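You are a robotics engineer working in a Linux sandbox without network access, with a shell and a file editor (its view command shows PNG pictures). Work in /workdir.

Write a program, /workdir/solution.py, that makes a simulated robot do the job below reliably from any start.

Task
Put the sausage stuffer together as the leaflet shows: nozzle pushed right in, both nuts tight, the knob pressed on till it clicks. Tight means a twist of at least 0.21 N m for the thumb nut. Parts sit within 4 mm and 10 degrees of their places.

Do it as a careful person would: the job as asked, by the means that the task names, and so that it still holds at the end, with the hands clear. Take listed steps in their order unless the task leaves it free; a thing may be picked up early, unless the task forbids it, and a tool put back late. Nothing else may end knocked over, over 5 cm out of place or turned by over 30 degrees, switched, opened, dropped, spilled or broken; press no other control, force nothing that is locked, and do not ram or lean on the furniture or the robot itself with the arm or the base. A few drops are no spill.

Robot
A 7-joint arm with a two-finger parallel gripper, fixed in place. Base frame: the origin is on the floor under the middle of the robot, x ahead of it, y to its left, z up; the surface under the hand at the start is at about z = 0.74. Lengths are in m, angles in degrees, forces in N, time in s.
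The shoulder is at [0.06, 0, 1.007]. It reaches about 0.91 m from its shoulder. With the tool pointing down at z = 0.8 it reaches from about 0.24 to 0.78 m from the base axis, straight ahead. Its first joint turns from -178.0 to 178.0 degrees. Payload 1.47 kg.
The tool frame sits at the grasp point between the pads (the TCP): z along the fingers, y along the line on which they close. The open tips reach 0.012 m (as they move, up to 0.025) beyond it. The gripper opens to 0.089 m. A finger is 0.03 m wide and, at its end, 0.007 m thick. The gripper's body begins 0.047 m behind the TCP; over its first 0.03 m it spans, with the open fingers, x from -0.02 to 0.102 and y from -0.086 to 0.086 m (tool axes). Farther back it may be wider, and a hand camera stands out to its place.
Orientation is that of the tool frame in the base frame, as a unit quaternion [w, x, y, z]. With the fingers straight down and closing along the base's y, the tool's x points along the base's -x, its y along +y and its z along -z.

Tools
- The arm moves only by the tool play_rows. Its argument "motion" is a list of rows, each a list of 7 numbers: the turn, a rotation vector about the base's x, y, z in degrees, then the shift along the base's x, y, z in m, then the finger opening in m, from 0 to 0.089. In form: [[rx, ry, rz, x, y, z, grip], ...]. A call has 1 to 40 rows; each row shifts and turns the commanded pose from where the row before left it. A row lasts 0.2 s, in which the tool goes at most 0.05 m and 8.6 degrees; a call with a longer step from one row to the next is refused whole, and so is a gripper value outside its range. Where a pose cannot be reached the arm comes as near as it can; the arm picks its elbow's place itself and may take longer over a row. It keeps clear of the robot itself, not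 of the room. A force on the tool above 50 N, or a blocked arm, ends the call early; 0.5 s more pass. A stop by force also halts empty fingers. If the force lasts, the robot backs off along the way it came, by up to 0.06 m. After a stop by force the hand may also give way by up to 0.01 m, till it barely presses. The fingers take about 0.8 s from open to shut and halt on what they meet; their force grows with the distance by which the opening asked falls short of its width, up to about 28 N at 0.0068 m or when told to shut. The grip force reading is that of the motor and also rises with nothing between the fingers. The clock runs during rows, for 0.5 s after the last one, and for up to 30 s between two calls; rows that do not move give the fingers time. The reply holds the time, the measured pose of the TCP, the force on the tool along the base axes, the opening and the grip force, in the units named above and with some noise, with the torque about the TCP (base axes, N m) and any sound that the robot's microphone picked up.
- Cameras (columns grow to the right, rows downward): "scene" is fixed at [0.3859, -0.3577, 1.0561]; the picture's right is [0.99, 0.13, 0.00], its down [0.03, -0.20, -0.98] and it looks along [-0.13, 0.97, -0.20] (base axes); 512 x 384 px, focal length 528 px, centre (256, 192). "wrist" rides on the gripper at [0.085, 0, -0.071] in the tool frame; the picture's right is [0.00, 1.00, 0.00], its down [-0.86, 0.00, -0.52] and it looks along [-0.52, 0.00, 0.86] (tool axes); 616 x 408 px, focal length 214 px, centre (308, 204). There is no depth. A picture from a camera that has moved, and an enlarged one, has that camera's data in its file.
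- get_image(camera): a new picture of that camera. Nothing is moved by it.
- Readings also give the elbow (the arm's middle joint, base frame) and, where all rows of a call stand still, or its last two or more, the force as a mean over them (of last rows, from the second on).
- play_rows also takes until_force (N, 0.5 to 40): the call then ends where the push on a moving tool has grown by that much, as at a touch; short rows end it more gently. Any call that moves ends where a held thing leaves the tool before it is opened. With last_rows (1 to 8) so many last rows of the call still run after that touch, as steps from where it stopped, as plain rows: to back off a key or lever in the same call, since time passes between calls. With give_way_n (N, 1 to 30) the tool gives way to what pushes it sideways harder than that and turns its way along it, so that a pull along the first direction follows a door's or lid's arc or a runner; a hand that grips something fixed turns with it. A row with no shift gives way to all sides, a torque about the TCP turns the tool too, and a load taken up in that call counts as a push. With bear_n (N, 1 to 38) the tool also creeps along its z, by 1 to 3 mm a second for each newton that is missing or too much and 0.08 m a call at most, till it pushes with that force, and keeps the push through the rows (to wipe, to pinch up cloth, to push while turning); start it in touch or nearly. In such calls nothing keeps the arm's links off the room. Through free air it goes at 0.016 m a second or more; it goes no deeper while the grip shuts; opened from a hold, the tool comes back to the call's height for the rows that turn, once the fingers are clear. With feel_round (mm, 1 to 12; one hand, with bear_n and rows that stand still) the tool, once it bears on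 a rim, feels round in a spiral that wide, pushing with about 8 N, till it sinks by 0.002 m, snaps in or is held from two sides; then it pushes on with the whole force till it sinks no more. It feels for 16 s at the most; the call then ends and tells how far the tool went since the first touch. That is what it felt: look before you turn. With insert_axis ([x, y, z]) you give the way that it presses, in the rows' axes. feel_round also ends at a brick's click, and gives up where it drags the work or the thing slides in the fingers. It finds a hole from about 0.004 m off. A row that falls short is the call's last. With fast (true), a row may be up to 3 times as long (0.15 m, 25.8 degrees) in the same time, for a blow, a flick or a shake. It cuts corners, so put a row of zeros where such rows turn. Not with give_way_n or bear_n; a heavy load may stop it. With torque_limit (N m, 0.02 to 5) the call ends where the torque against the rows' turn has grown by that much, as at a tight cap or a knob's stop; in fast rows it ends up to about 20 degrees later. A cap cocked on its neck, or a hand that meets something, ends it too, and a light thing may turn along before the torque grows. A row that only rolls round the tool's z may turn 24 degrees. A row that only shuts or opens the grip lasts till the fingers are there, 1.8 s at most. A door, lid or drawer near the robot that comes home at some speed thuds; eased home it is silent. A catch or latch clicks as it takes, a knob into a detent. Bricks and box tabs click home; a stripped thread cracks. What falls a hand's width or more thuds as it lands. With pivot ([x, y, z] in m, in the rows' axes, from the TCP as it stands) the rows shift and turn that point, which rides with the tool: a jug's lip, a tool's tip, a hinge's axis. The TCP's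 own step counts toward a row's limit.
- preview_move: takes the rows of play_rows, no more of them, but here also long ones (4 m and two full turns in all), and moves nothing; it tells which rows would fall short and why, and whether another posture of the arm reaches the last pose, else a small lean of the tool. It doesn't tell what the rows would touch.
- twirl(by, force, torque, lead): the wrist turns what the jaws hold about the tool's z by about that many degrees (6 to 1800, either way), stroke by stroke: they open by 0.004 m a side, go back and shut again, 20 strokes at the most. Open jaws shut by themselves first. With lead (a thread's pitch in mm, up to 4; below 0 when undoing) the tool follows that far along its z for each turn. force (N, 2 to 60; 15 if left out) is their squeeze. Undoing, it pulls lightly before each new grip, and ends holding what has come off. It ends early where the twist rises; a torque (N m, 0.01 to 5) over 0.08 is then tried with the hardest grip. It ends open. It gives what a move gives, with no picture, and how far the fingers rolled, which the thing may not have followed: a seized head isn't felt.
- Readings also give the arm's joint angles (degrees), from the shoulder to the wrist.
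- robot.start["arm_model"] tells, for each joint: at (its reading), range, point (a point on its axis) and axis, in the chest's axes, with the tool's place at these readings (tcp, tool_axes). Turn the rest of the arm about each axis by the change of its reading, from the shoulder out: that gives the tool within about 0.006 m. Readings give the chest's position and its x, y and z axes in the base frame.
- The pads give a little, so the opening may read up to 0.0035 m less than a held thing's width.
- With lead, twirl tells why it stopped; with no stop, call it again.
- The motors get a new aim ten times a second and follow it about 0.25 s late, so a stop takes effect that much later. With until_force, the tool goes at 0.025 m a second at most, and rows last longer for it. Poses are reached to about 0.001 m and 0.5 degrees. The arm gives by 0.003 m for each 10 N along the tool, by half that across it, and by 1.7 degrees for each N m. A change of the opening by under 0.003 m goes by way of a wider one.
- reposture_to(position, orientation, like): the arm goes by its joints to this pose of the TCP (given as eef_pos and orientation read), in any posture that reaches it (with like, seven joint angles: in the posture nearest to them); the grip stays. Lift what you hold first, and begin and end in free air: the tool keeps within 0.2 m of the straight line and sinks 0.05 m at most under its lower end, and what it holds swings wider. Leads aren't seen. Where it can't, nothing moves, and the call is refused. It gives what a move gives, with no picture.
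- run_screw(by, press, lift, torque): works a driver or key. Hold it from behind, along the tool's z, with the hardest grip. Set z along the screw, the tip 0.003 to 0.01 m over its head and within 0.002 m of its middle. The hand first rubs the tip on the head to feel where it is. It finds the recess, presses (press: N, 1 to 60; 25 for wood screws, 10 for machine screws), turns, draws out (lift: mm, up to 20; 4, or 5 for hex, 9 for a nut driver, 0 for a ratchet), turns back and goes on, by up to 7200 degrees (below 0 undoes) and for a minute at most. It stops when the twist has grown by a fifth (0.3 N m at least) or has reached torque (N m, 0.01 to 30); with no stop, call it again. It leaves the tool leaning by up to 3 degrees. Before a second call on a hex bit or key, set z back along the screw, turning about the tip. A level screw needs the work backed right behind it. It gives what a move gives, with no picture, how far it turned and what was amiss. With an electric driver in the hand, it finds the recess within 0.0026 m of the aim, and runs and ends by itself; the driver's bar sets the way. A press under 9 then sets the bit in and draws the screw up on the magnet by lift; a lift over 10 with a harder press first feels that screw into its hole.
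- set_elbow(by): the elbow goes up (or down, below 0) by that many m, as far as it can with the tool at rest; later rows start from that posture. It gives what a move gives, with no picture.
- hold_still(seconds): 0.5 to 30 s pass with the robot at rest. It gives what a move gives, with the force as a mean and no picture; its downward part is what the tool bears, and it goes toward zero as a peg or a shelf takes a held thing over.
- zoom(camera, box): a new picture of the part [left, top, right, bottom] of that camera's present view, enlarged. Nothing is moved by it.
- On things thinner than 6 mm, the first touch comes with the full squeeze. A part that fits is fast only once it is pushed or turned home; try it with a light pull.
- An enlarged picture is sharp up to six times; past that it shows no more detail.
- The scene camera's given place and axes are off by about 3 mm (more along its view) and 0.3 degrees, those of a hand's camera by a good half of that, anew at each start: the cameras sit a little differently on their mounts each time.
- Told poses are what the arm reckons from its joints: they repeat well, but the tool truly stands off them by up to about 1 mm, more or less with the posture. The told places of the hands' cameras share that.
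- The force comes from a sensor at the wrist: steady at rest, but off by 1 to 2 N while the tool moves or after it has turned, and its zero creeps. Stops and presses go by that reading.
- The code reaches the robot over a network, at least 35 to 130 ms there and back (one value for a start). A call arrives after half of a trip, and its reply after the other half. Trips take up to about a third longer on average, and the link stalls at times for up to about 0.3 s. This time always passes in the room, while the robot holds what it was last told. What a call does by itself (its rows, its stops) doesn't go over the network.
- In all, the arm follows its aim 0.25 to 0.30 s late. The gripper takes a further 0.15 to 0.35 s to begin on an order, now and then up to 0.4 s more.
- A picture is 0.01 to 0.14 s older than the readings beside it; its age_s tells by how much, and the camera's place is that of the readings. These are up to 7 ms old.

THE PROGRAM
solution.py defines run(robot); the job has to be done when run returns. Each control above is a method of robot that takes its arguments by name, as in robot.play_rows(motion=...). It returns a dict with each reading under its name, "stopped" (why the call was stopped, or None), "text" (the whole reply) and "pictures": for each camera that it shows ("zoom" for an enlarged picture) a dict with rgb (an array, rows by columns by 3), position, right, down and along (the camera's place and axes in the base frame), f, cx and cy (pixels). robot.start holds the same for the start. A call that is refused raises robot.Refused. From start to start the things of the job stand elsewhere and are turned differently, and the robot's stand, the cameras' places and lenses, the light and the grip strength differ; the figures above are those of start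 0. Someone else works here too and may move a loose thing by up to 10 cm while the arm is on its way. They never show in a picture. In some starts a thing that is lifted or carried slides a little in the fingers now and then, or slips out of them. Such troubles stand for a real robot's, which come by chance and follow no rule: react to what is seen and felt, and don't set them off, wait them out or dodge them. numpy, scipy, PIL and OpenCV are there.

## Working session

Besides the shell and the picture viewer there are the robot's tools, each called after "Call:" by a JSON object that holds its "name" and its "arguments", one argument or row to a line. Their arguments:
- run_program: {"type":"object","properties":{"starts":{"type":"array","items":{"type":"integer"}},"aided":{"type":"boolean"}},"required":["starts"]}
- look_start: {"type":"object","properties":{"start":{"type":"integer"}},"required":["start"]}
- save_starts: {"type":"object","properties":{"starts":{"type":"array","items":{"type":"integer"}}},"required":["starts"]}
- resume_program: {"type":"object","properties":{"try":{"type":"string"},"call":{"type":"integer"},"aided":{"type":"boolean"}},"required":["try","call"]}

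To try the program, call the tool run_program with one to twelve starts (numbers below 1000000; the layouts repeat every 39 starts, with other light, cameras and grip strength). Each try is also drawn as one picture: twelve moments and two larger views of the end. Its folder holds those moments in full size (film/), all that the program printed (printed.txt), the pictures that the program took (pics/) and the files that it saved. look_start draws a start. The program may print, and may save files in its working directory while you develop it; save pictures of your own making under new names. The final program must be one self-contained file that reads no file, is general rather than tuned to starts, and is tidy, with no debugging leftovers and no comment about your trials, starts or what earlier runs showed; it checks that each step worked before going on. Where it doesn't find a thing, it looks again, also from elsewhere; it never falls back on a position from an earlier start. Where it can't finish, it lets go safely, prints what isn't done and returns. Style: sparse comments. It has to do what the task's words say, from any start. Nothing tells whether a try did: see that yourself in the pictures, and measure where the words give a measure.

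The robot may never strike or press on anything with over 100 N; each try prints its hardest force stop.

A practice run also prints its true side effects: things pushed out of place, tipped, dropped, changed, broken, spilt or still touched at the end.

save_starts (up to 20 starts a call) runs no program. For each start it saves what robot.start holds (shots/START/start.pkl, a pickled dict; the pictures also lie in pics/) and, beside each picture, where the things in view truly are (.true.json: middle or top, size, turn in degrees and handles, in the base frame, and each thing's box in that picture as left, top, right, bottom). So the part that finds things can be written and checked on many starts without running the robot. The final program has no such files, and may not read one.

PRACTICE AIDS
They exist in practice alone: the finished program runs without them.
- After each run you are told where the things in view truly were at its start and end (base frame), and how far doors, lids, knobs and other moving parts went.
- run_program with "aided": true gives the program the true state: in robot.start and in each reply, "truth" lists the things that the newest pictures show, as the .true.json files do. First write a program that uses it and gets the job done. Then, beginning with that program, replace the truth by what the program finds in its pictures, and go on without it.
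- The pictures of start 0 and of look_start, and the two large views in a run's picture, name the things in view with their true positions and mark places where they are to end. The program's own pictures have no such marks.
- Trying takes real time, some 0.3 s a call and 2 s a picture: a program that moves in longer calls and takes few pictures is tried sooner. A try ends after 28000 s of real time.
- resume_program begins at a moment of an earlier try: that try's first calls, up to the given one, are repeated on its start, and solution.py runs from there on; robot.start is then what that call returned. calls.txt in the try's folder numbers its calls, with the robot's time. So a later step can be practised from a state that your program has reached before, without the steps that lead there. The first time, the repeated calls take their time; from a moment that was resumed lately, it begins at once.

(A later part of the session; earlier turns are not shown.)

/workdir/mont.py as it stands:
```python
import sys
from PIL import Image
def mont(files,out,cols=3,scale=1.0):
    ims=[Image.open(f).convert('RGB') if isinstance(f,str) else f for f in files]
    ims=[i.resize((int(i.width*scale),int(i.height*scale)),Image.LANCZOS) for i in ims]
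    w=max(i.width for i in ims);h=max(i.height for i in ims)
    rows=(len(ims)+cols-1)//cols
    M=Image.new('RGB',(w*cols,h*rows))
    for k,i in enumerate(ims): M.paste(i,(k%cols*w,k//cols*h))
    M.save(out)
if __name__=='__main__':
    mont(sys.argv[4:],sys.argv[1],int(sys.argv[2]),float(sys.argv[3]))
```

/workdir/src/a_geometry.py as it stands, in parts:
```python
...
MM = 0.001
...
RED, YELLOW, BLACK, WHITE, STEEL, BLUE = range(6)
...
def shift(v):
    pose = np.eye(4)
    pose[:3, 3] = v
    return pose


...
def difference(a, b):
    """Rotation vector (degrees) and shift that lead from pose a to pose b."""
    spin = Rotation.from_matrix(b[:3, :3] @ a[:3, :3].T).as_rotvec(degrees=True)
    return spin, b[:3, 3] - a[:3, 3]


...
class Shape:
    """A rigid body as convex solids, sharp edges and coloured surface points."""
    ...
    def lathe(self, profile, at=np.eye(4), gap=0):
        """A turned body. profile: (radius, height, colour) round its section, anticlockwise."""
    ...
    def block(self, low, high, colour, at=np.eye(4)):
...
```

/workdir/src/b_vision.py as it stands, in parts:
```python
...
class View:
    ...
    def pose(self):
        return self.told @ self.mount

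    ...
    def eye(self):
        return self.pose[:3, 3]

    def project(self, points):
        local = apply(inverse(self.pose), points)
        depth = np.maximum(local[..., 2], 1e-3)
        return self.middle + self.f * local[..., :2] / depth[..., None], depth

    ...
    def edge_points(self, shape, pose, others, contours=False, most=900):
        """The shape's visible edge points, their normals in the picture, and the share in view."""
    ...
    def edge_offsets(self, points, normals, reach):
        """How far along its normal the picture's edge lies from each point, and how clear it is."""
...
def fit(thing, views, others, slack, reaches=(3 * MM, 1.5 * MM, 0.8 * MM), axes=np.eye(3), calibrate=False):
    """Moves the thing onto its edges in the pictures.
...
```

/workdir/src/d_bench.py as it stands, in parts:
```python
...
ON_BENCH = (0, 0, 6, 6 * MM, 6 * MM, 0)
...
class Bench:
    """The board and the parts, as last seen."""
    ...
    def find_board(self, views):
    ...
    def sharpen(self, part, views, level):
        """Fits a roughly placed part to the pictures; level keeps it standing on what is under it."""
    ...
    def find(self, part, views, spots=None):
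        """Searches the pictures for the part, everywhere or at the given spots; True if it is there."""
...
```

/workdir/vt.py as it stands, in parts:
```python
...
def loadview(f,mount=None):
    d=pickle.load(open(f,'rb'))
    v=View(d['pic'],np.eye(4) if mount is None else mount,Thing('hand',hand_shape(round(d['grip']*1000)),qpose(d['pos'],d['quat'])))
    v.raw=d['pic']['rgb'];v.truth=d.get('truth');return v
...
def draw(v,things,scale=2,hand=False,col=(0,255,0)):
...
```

View /workdir/tmp/m.png

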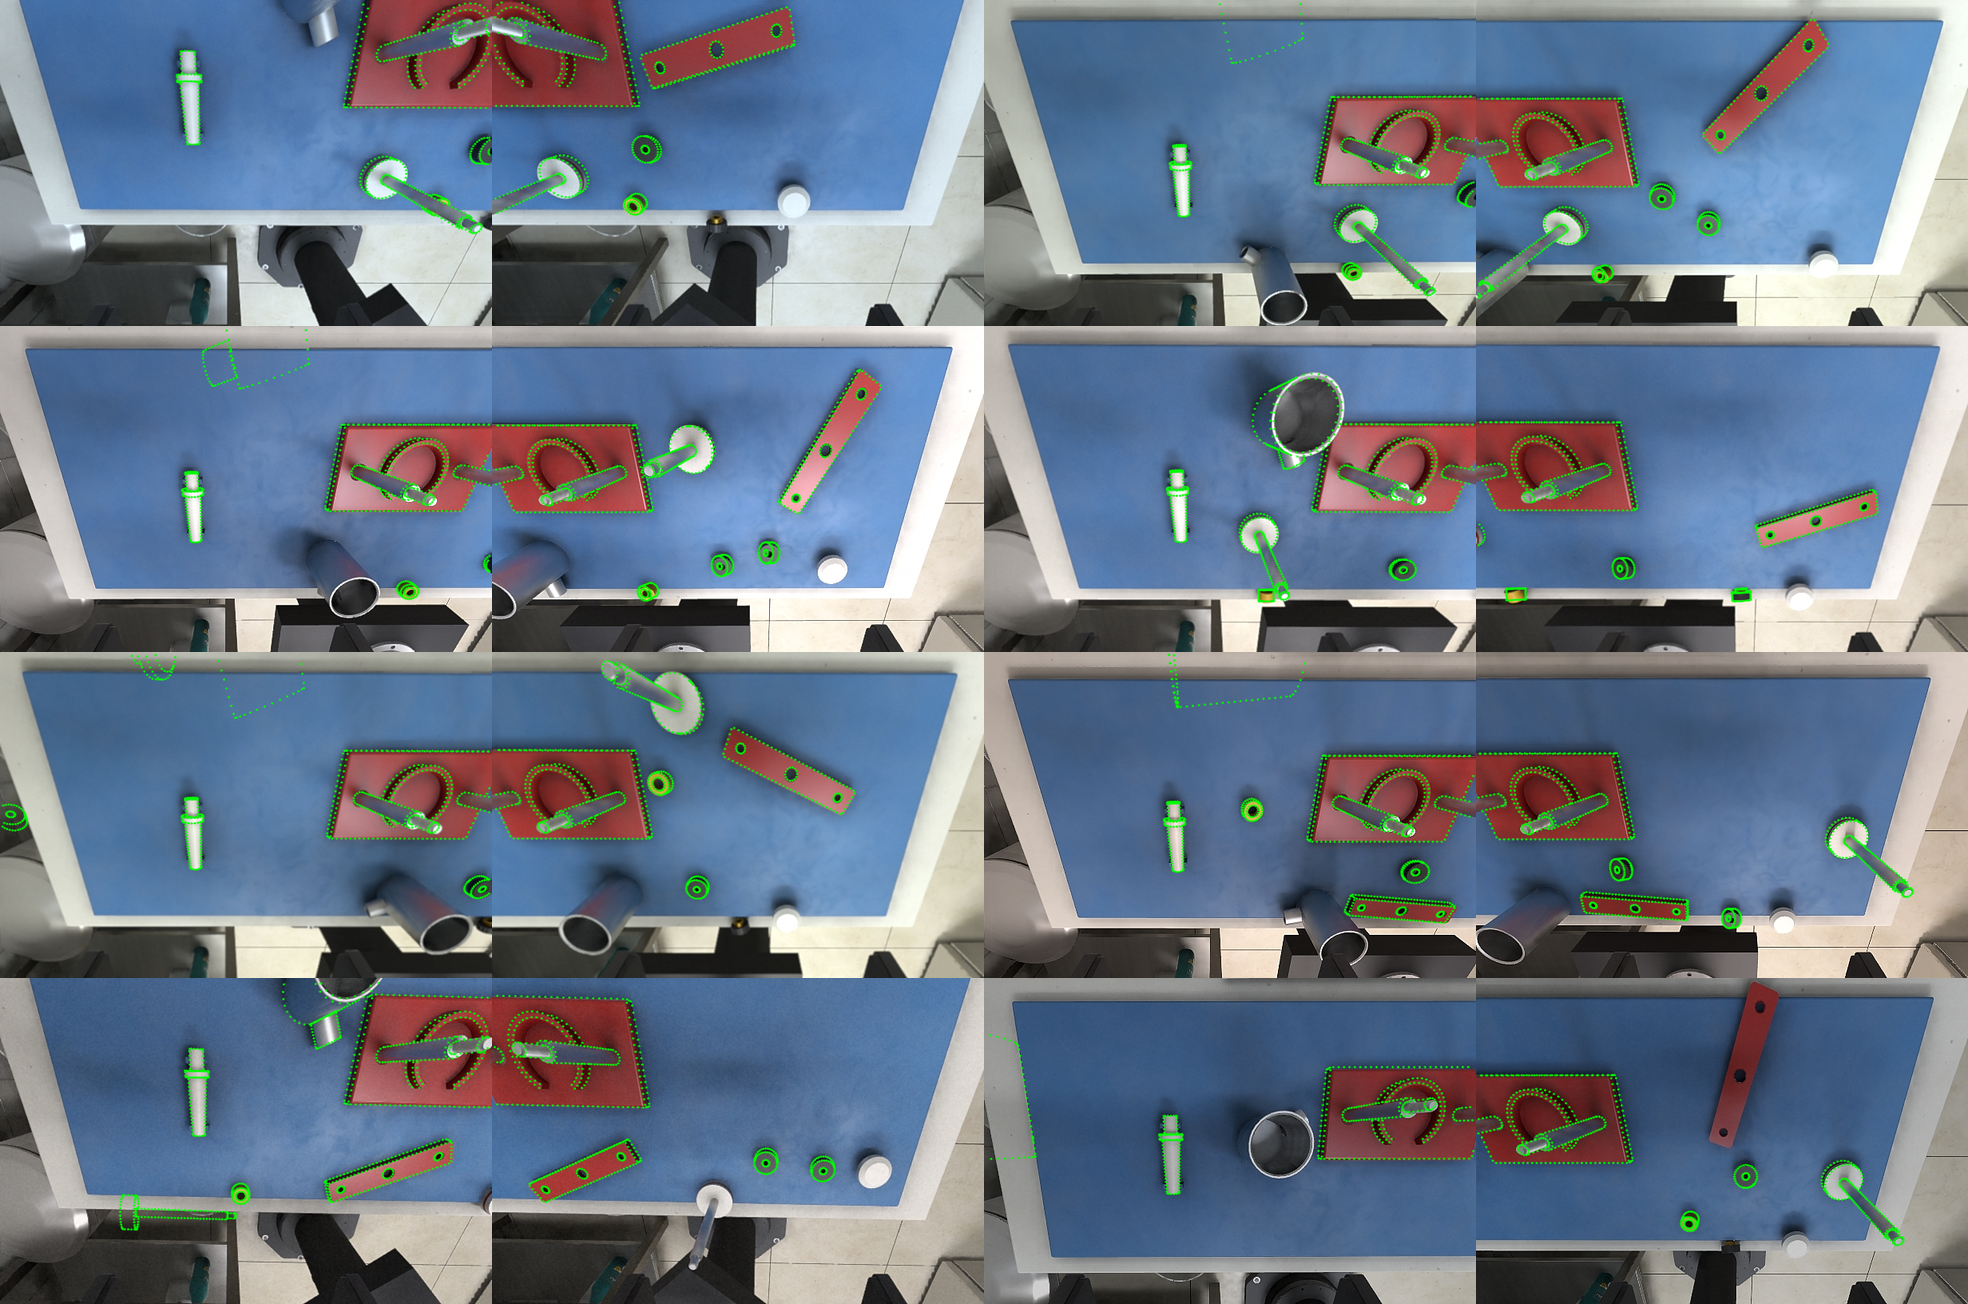

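```bash
cd /workdir && cat > t.py <<'EOF'
from vt import *
ims=[]
for D in ['runs/016_start11','runs/016_start18']:
    m=np.eye(4); V={i:loadview(f'{D}/v{i:03d}.pkl',m) for i in(2,8,10,12)}
    b=Bench(); b.find_board([V[2]]); b.find(b.frame,[V[2]])
    cal=[V[8],V[10],V[12]]
    b.sharpen(b.frame,cal,True)
    fit(b.frame,cal,[],ON_BENCH,(4*MM,3*MM,1.5*MM,0.8*MM),calibrate=True)
    for i in (8,10):
        im=draw(V[i],[b.frame],2.4); u=V[i].project(b.frame.points)[0]*2.4; c=(u.min(0)+u.max(0))/2
        ims.append(im.crop((c[0]-480,c[1]-450,c[0]+480,c[1]+450)))
mont(ims,'tmp/m.png',2,1)
EOF
python3 t.py
```

```text
(no output)
```

View /workdir/tmp/m.png

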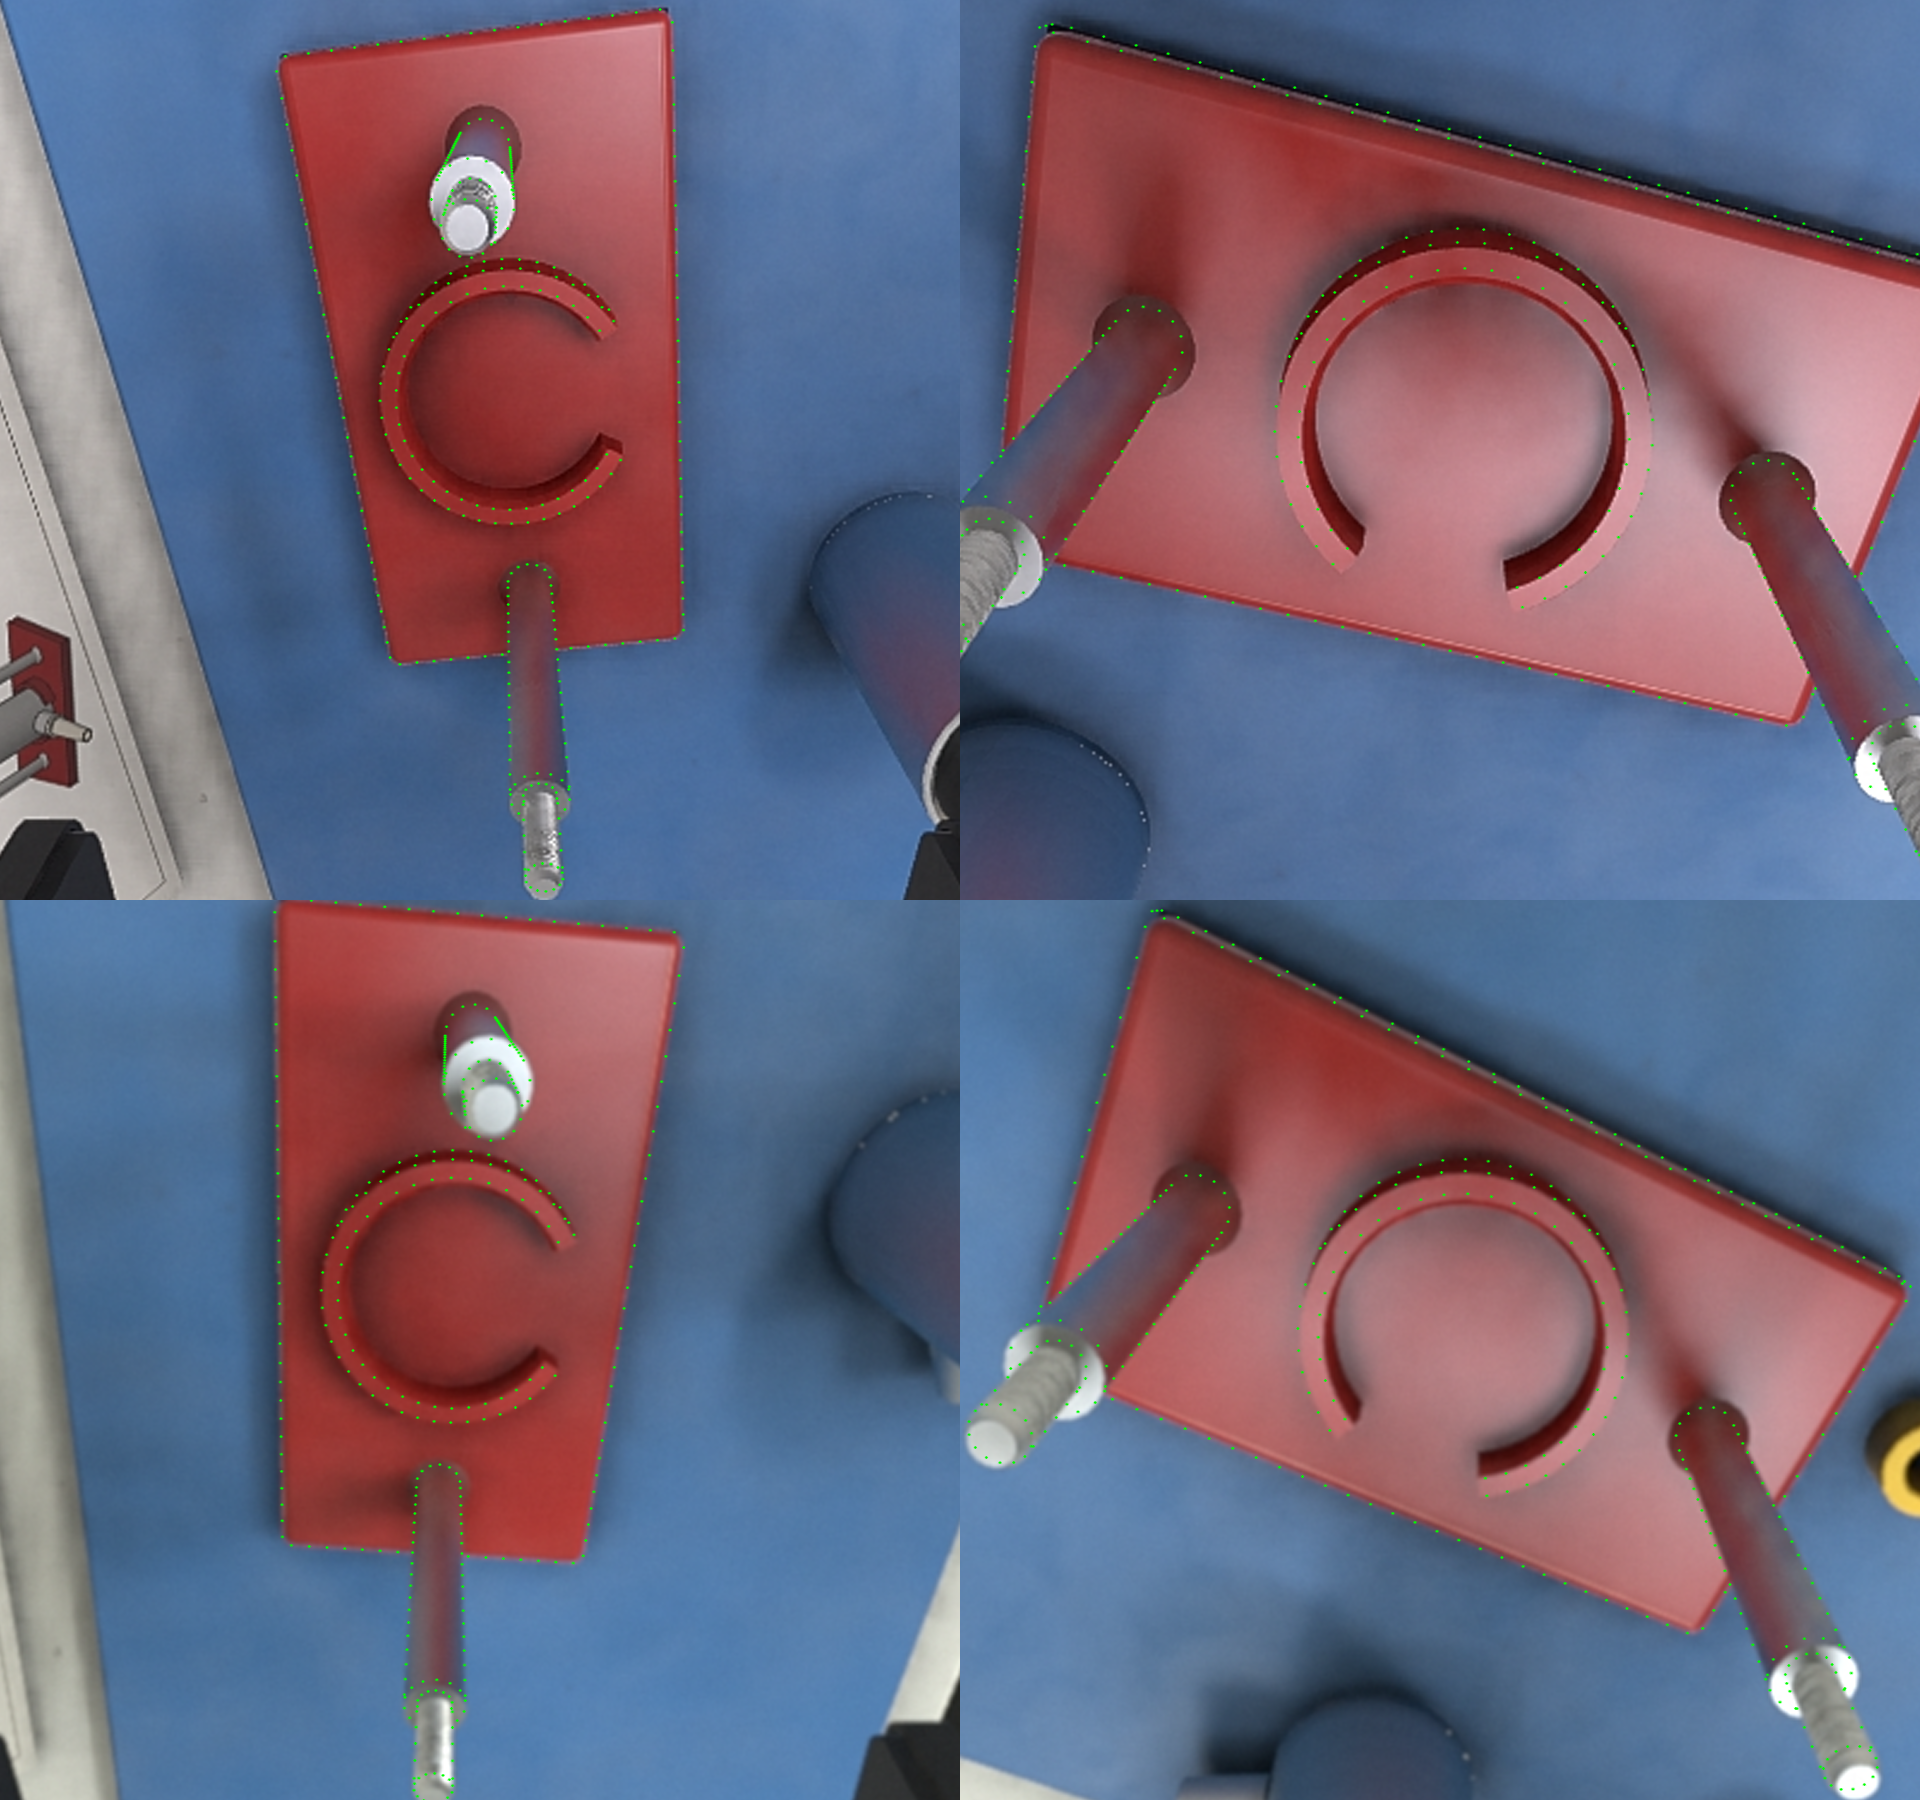

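```bash
cd /workdir && cat > dimfit.py <<'EOF'
from vt import *
def quality(th,views,others=[],sig=0.45*MM):
    tot=n=0
    for v in views:
        p,nr,_=v.edge_points(th.shape,th.pose,others,most=3000)
        if len(p)<6: continue
        o,c=v.edge_offsets(p,nr,1.2*MM); tot+=(c*np.exp(-(o/sig)**2)).sum(); n+=len(p)
    return tot/max(n,1)
def descend(build,P,cases,slack,rounds=3,calibrate=False,steps=(-1,-.5,-.25,0,.25,.5,1)):
    for r in range(rounds):
        sh=build(P)
        for th,views,oth in cases:
            th.shape=sh
            if calibrate: views[0].mount[:]=np.eye(4)
            fit(th,views,oth,slack,(3*MM,1.5*MM,.8*MM),calibrate=calibrate)
        for k in P:
            res=[]
            for d in steps:
                sh=build({**P,k:P[k]+d})
                for th,_,_ in cases: th.shape=sh
                res.append(np.mean([quality(*c) for c in cases]))
            P[k]=round(P[k]+steps[int(np.argmax(res))],2)
        print(P,round(max(res),3),flush=True)
        if calibrate: print('  mounts',np.round(np.mean([c[1][0].mount[:3,3] for c in cases],0)*1000,1),np.round(np.std([c[1][0].mount[:3,3] for c in cases],0)*1000,1))
    return P
EOF
cat > t.py <<'EOF'
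from dimfit import *
def build(p):
    F=Shape(6).block((-p['bx'],-p['by'],0),(p['bx'],p['by'],p['bz']),RED).block((-p['tx'],-p['ty'],p['bz']),(p['tx'],p['ty'],14),RED)
    F.lathe([(p['ri'],14,RED),(p['ro'],14,RED),(p['ro'],p['rz'],RED),(p['ri'],p['rz'],RED)],gap=29)
    for s in(-1,1):
        F.lathe([(0,14,STEEL),(p['fr'],14,STEEL),(p['fr'],p['fz'],STEEL),(p['pr'],p['fz'],STEEL),(p['pr'],p['sz'],STEEL),(p['tr'],p['sz'],STEEL),(p['tr'],p['tz'],STEEL),(p['ur'],153,STEEL),(0,153,STEEL)],shift(X*s*p['px']*MM))
    return F
P=dict(bx=90,by=50,bz=11,tx=87,ty=47,ri=32,ro=36.5,rz=28,fr=9.5,fz=17,pr=7,sz=125,tr=3.8,tz=151.5,ur=3.2,px=64)
cases=[]
for D in sorted(glob.glob('runs/016_*')):
    m=np.eye(4); V={i:loadview(f'{D}/v{i:03d}.pkl',m) for i in(2,8,10,12)}
    th=[x for x in map(from_truth,V[2].truth) if x]
    f=[t for t in th if t.name=='frame'][0]; f.p0=f.pose.copy()
    cases.append((f,[V[8],V[10],V[12]],[t for t in th if t.name in('piston','barrel')]))
descend(build,P,cases,ON_BENCH,4,True)
for f,v,_ in cases: print(np.round(difference(f.p0,f.pose)[1]*1000,1),np.round(difference(np.eye(4),v[0].mount)[0],2),np.round(v[0].mount[:3,3]*1000,1))
ims=[]
for f,V,_ in cases[2:5:2]:
    for v in V[:2]:
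        im=draw(v,[f],2.4); u=v.project(f.points)[0]*2.4; c=(u.min(0)+u.max(0))/2
        ims.append(im.crop((c[0]-480,c[1]-450,c[0]+480,c[1]+450)))
mont(ims[:2],'tmp/m.png',2,1)
EOF
time python3 t.py
```

```text
{'bx': 89.75, 'by': 50, 'bz': 10.75, 'tx': 87, 'ty': 48, 'ri': 31, 'ro': 36.0, 'rz': 27, 'fr': 10.0, 'fz': 16, 'pr': 7, 'sz': 125.25, 'tr': 4.05, 'tz': 151.25, 'ur': 2.95, 'px': 64} 0.623
  mounts [-0.1  0.4 -1.5] [0.8 1.4 1.7]
{'bx': 89.75, 'by': 50, 'bz': 10.75, 'tx': 86.75, 'ty': 48.25, 'ri': 31, 'ro': 36.0, 'rz': 27, 'fr': 10.0, 'fz': 15, 'pr': 7, 'sz': 125.25, 'tr': 4.05, 'tz': 150.75, 'ur': 2.95, 'px': 64} 0.64
  mounts [-0.   0.2 -1.2] [0.7 1.5 1.8]
{'bx': 89.75, 'by': 49.75, 'bz': 11.0, 'tx': 86.5, 'ty': 48.25, 'ri': 31, 'ro': 36.0, 'rz': 27, 'fr': 10.0, 'fz': 14.5, 'pr': 7, 'sz': 125.25, 'tr': 4.05, 'tz': 150.75, 'ur': 2.95, 'px': 64} 0.649
  mounts [-0.   0.2 -1.2] [0.7 1.4 1.8]
{'bx': 89.5, 'by': 49.75, 'bz': 11.0, 'tx': 86.5, 'ty': 48.25, 'ri': 31, 'ro': 36.0, 'rz': 27, 'fr': 10.0, 'fz': 13.5, 'pr': 7, 'sz': 125.25, 'tr': 4.05, 'tz': 150.75, 'ur': 2.95, 'px': 64} 0.66
  mounts [ 0.   0.2 -1.1] [0.8 1.4 1.8]
[1.  0.9 0. ] [-0.11  0.11  0.07] [-0.1 -0.6 -1.5]
[-0.6  1.4  0. ] [0.07 0.11 0.05] [ 0.6 -1.5 -0.7]
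[1.  0.1 0. ] [-0.11  0.17  0.1 ] [-0.5  0.4 -1.3]
[-1.9  1.1  0. ] [ 0.04 -0.04 -0.03] [ 0.7 -1.3 -0.6]
[-0.  -1.5  0. ] [-0.1  -0.04 -0.05] [1.1 2.  3.2]
[-0.3  0.8  0. ] [ 0.08 -0.06 -0.02] [-0.7  0.5 -2.9]
[0.1 1.3 0. ] [-0.1  -0.06 -0.03] [ 0.1  2.8 -2.3]
[ 1. -2.  0.] [ 0.01 -0.01  0.03] [-1.3 -0.5 -2.3]
real	0m32.783s
user	0m32.633s
sys	0m0.219s
```

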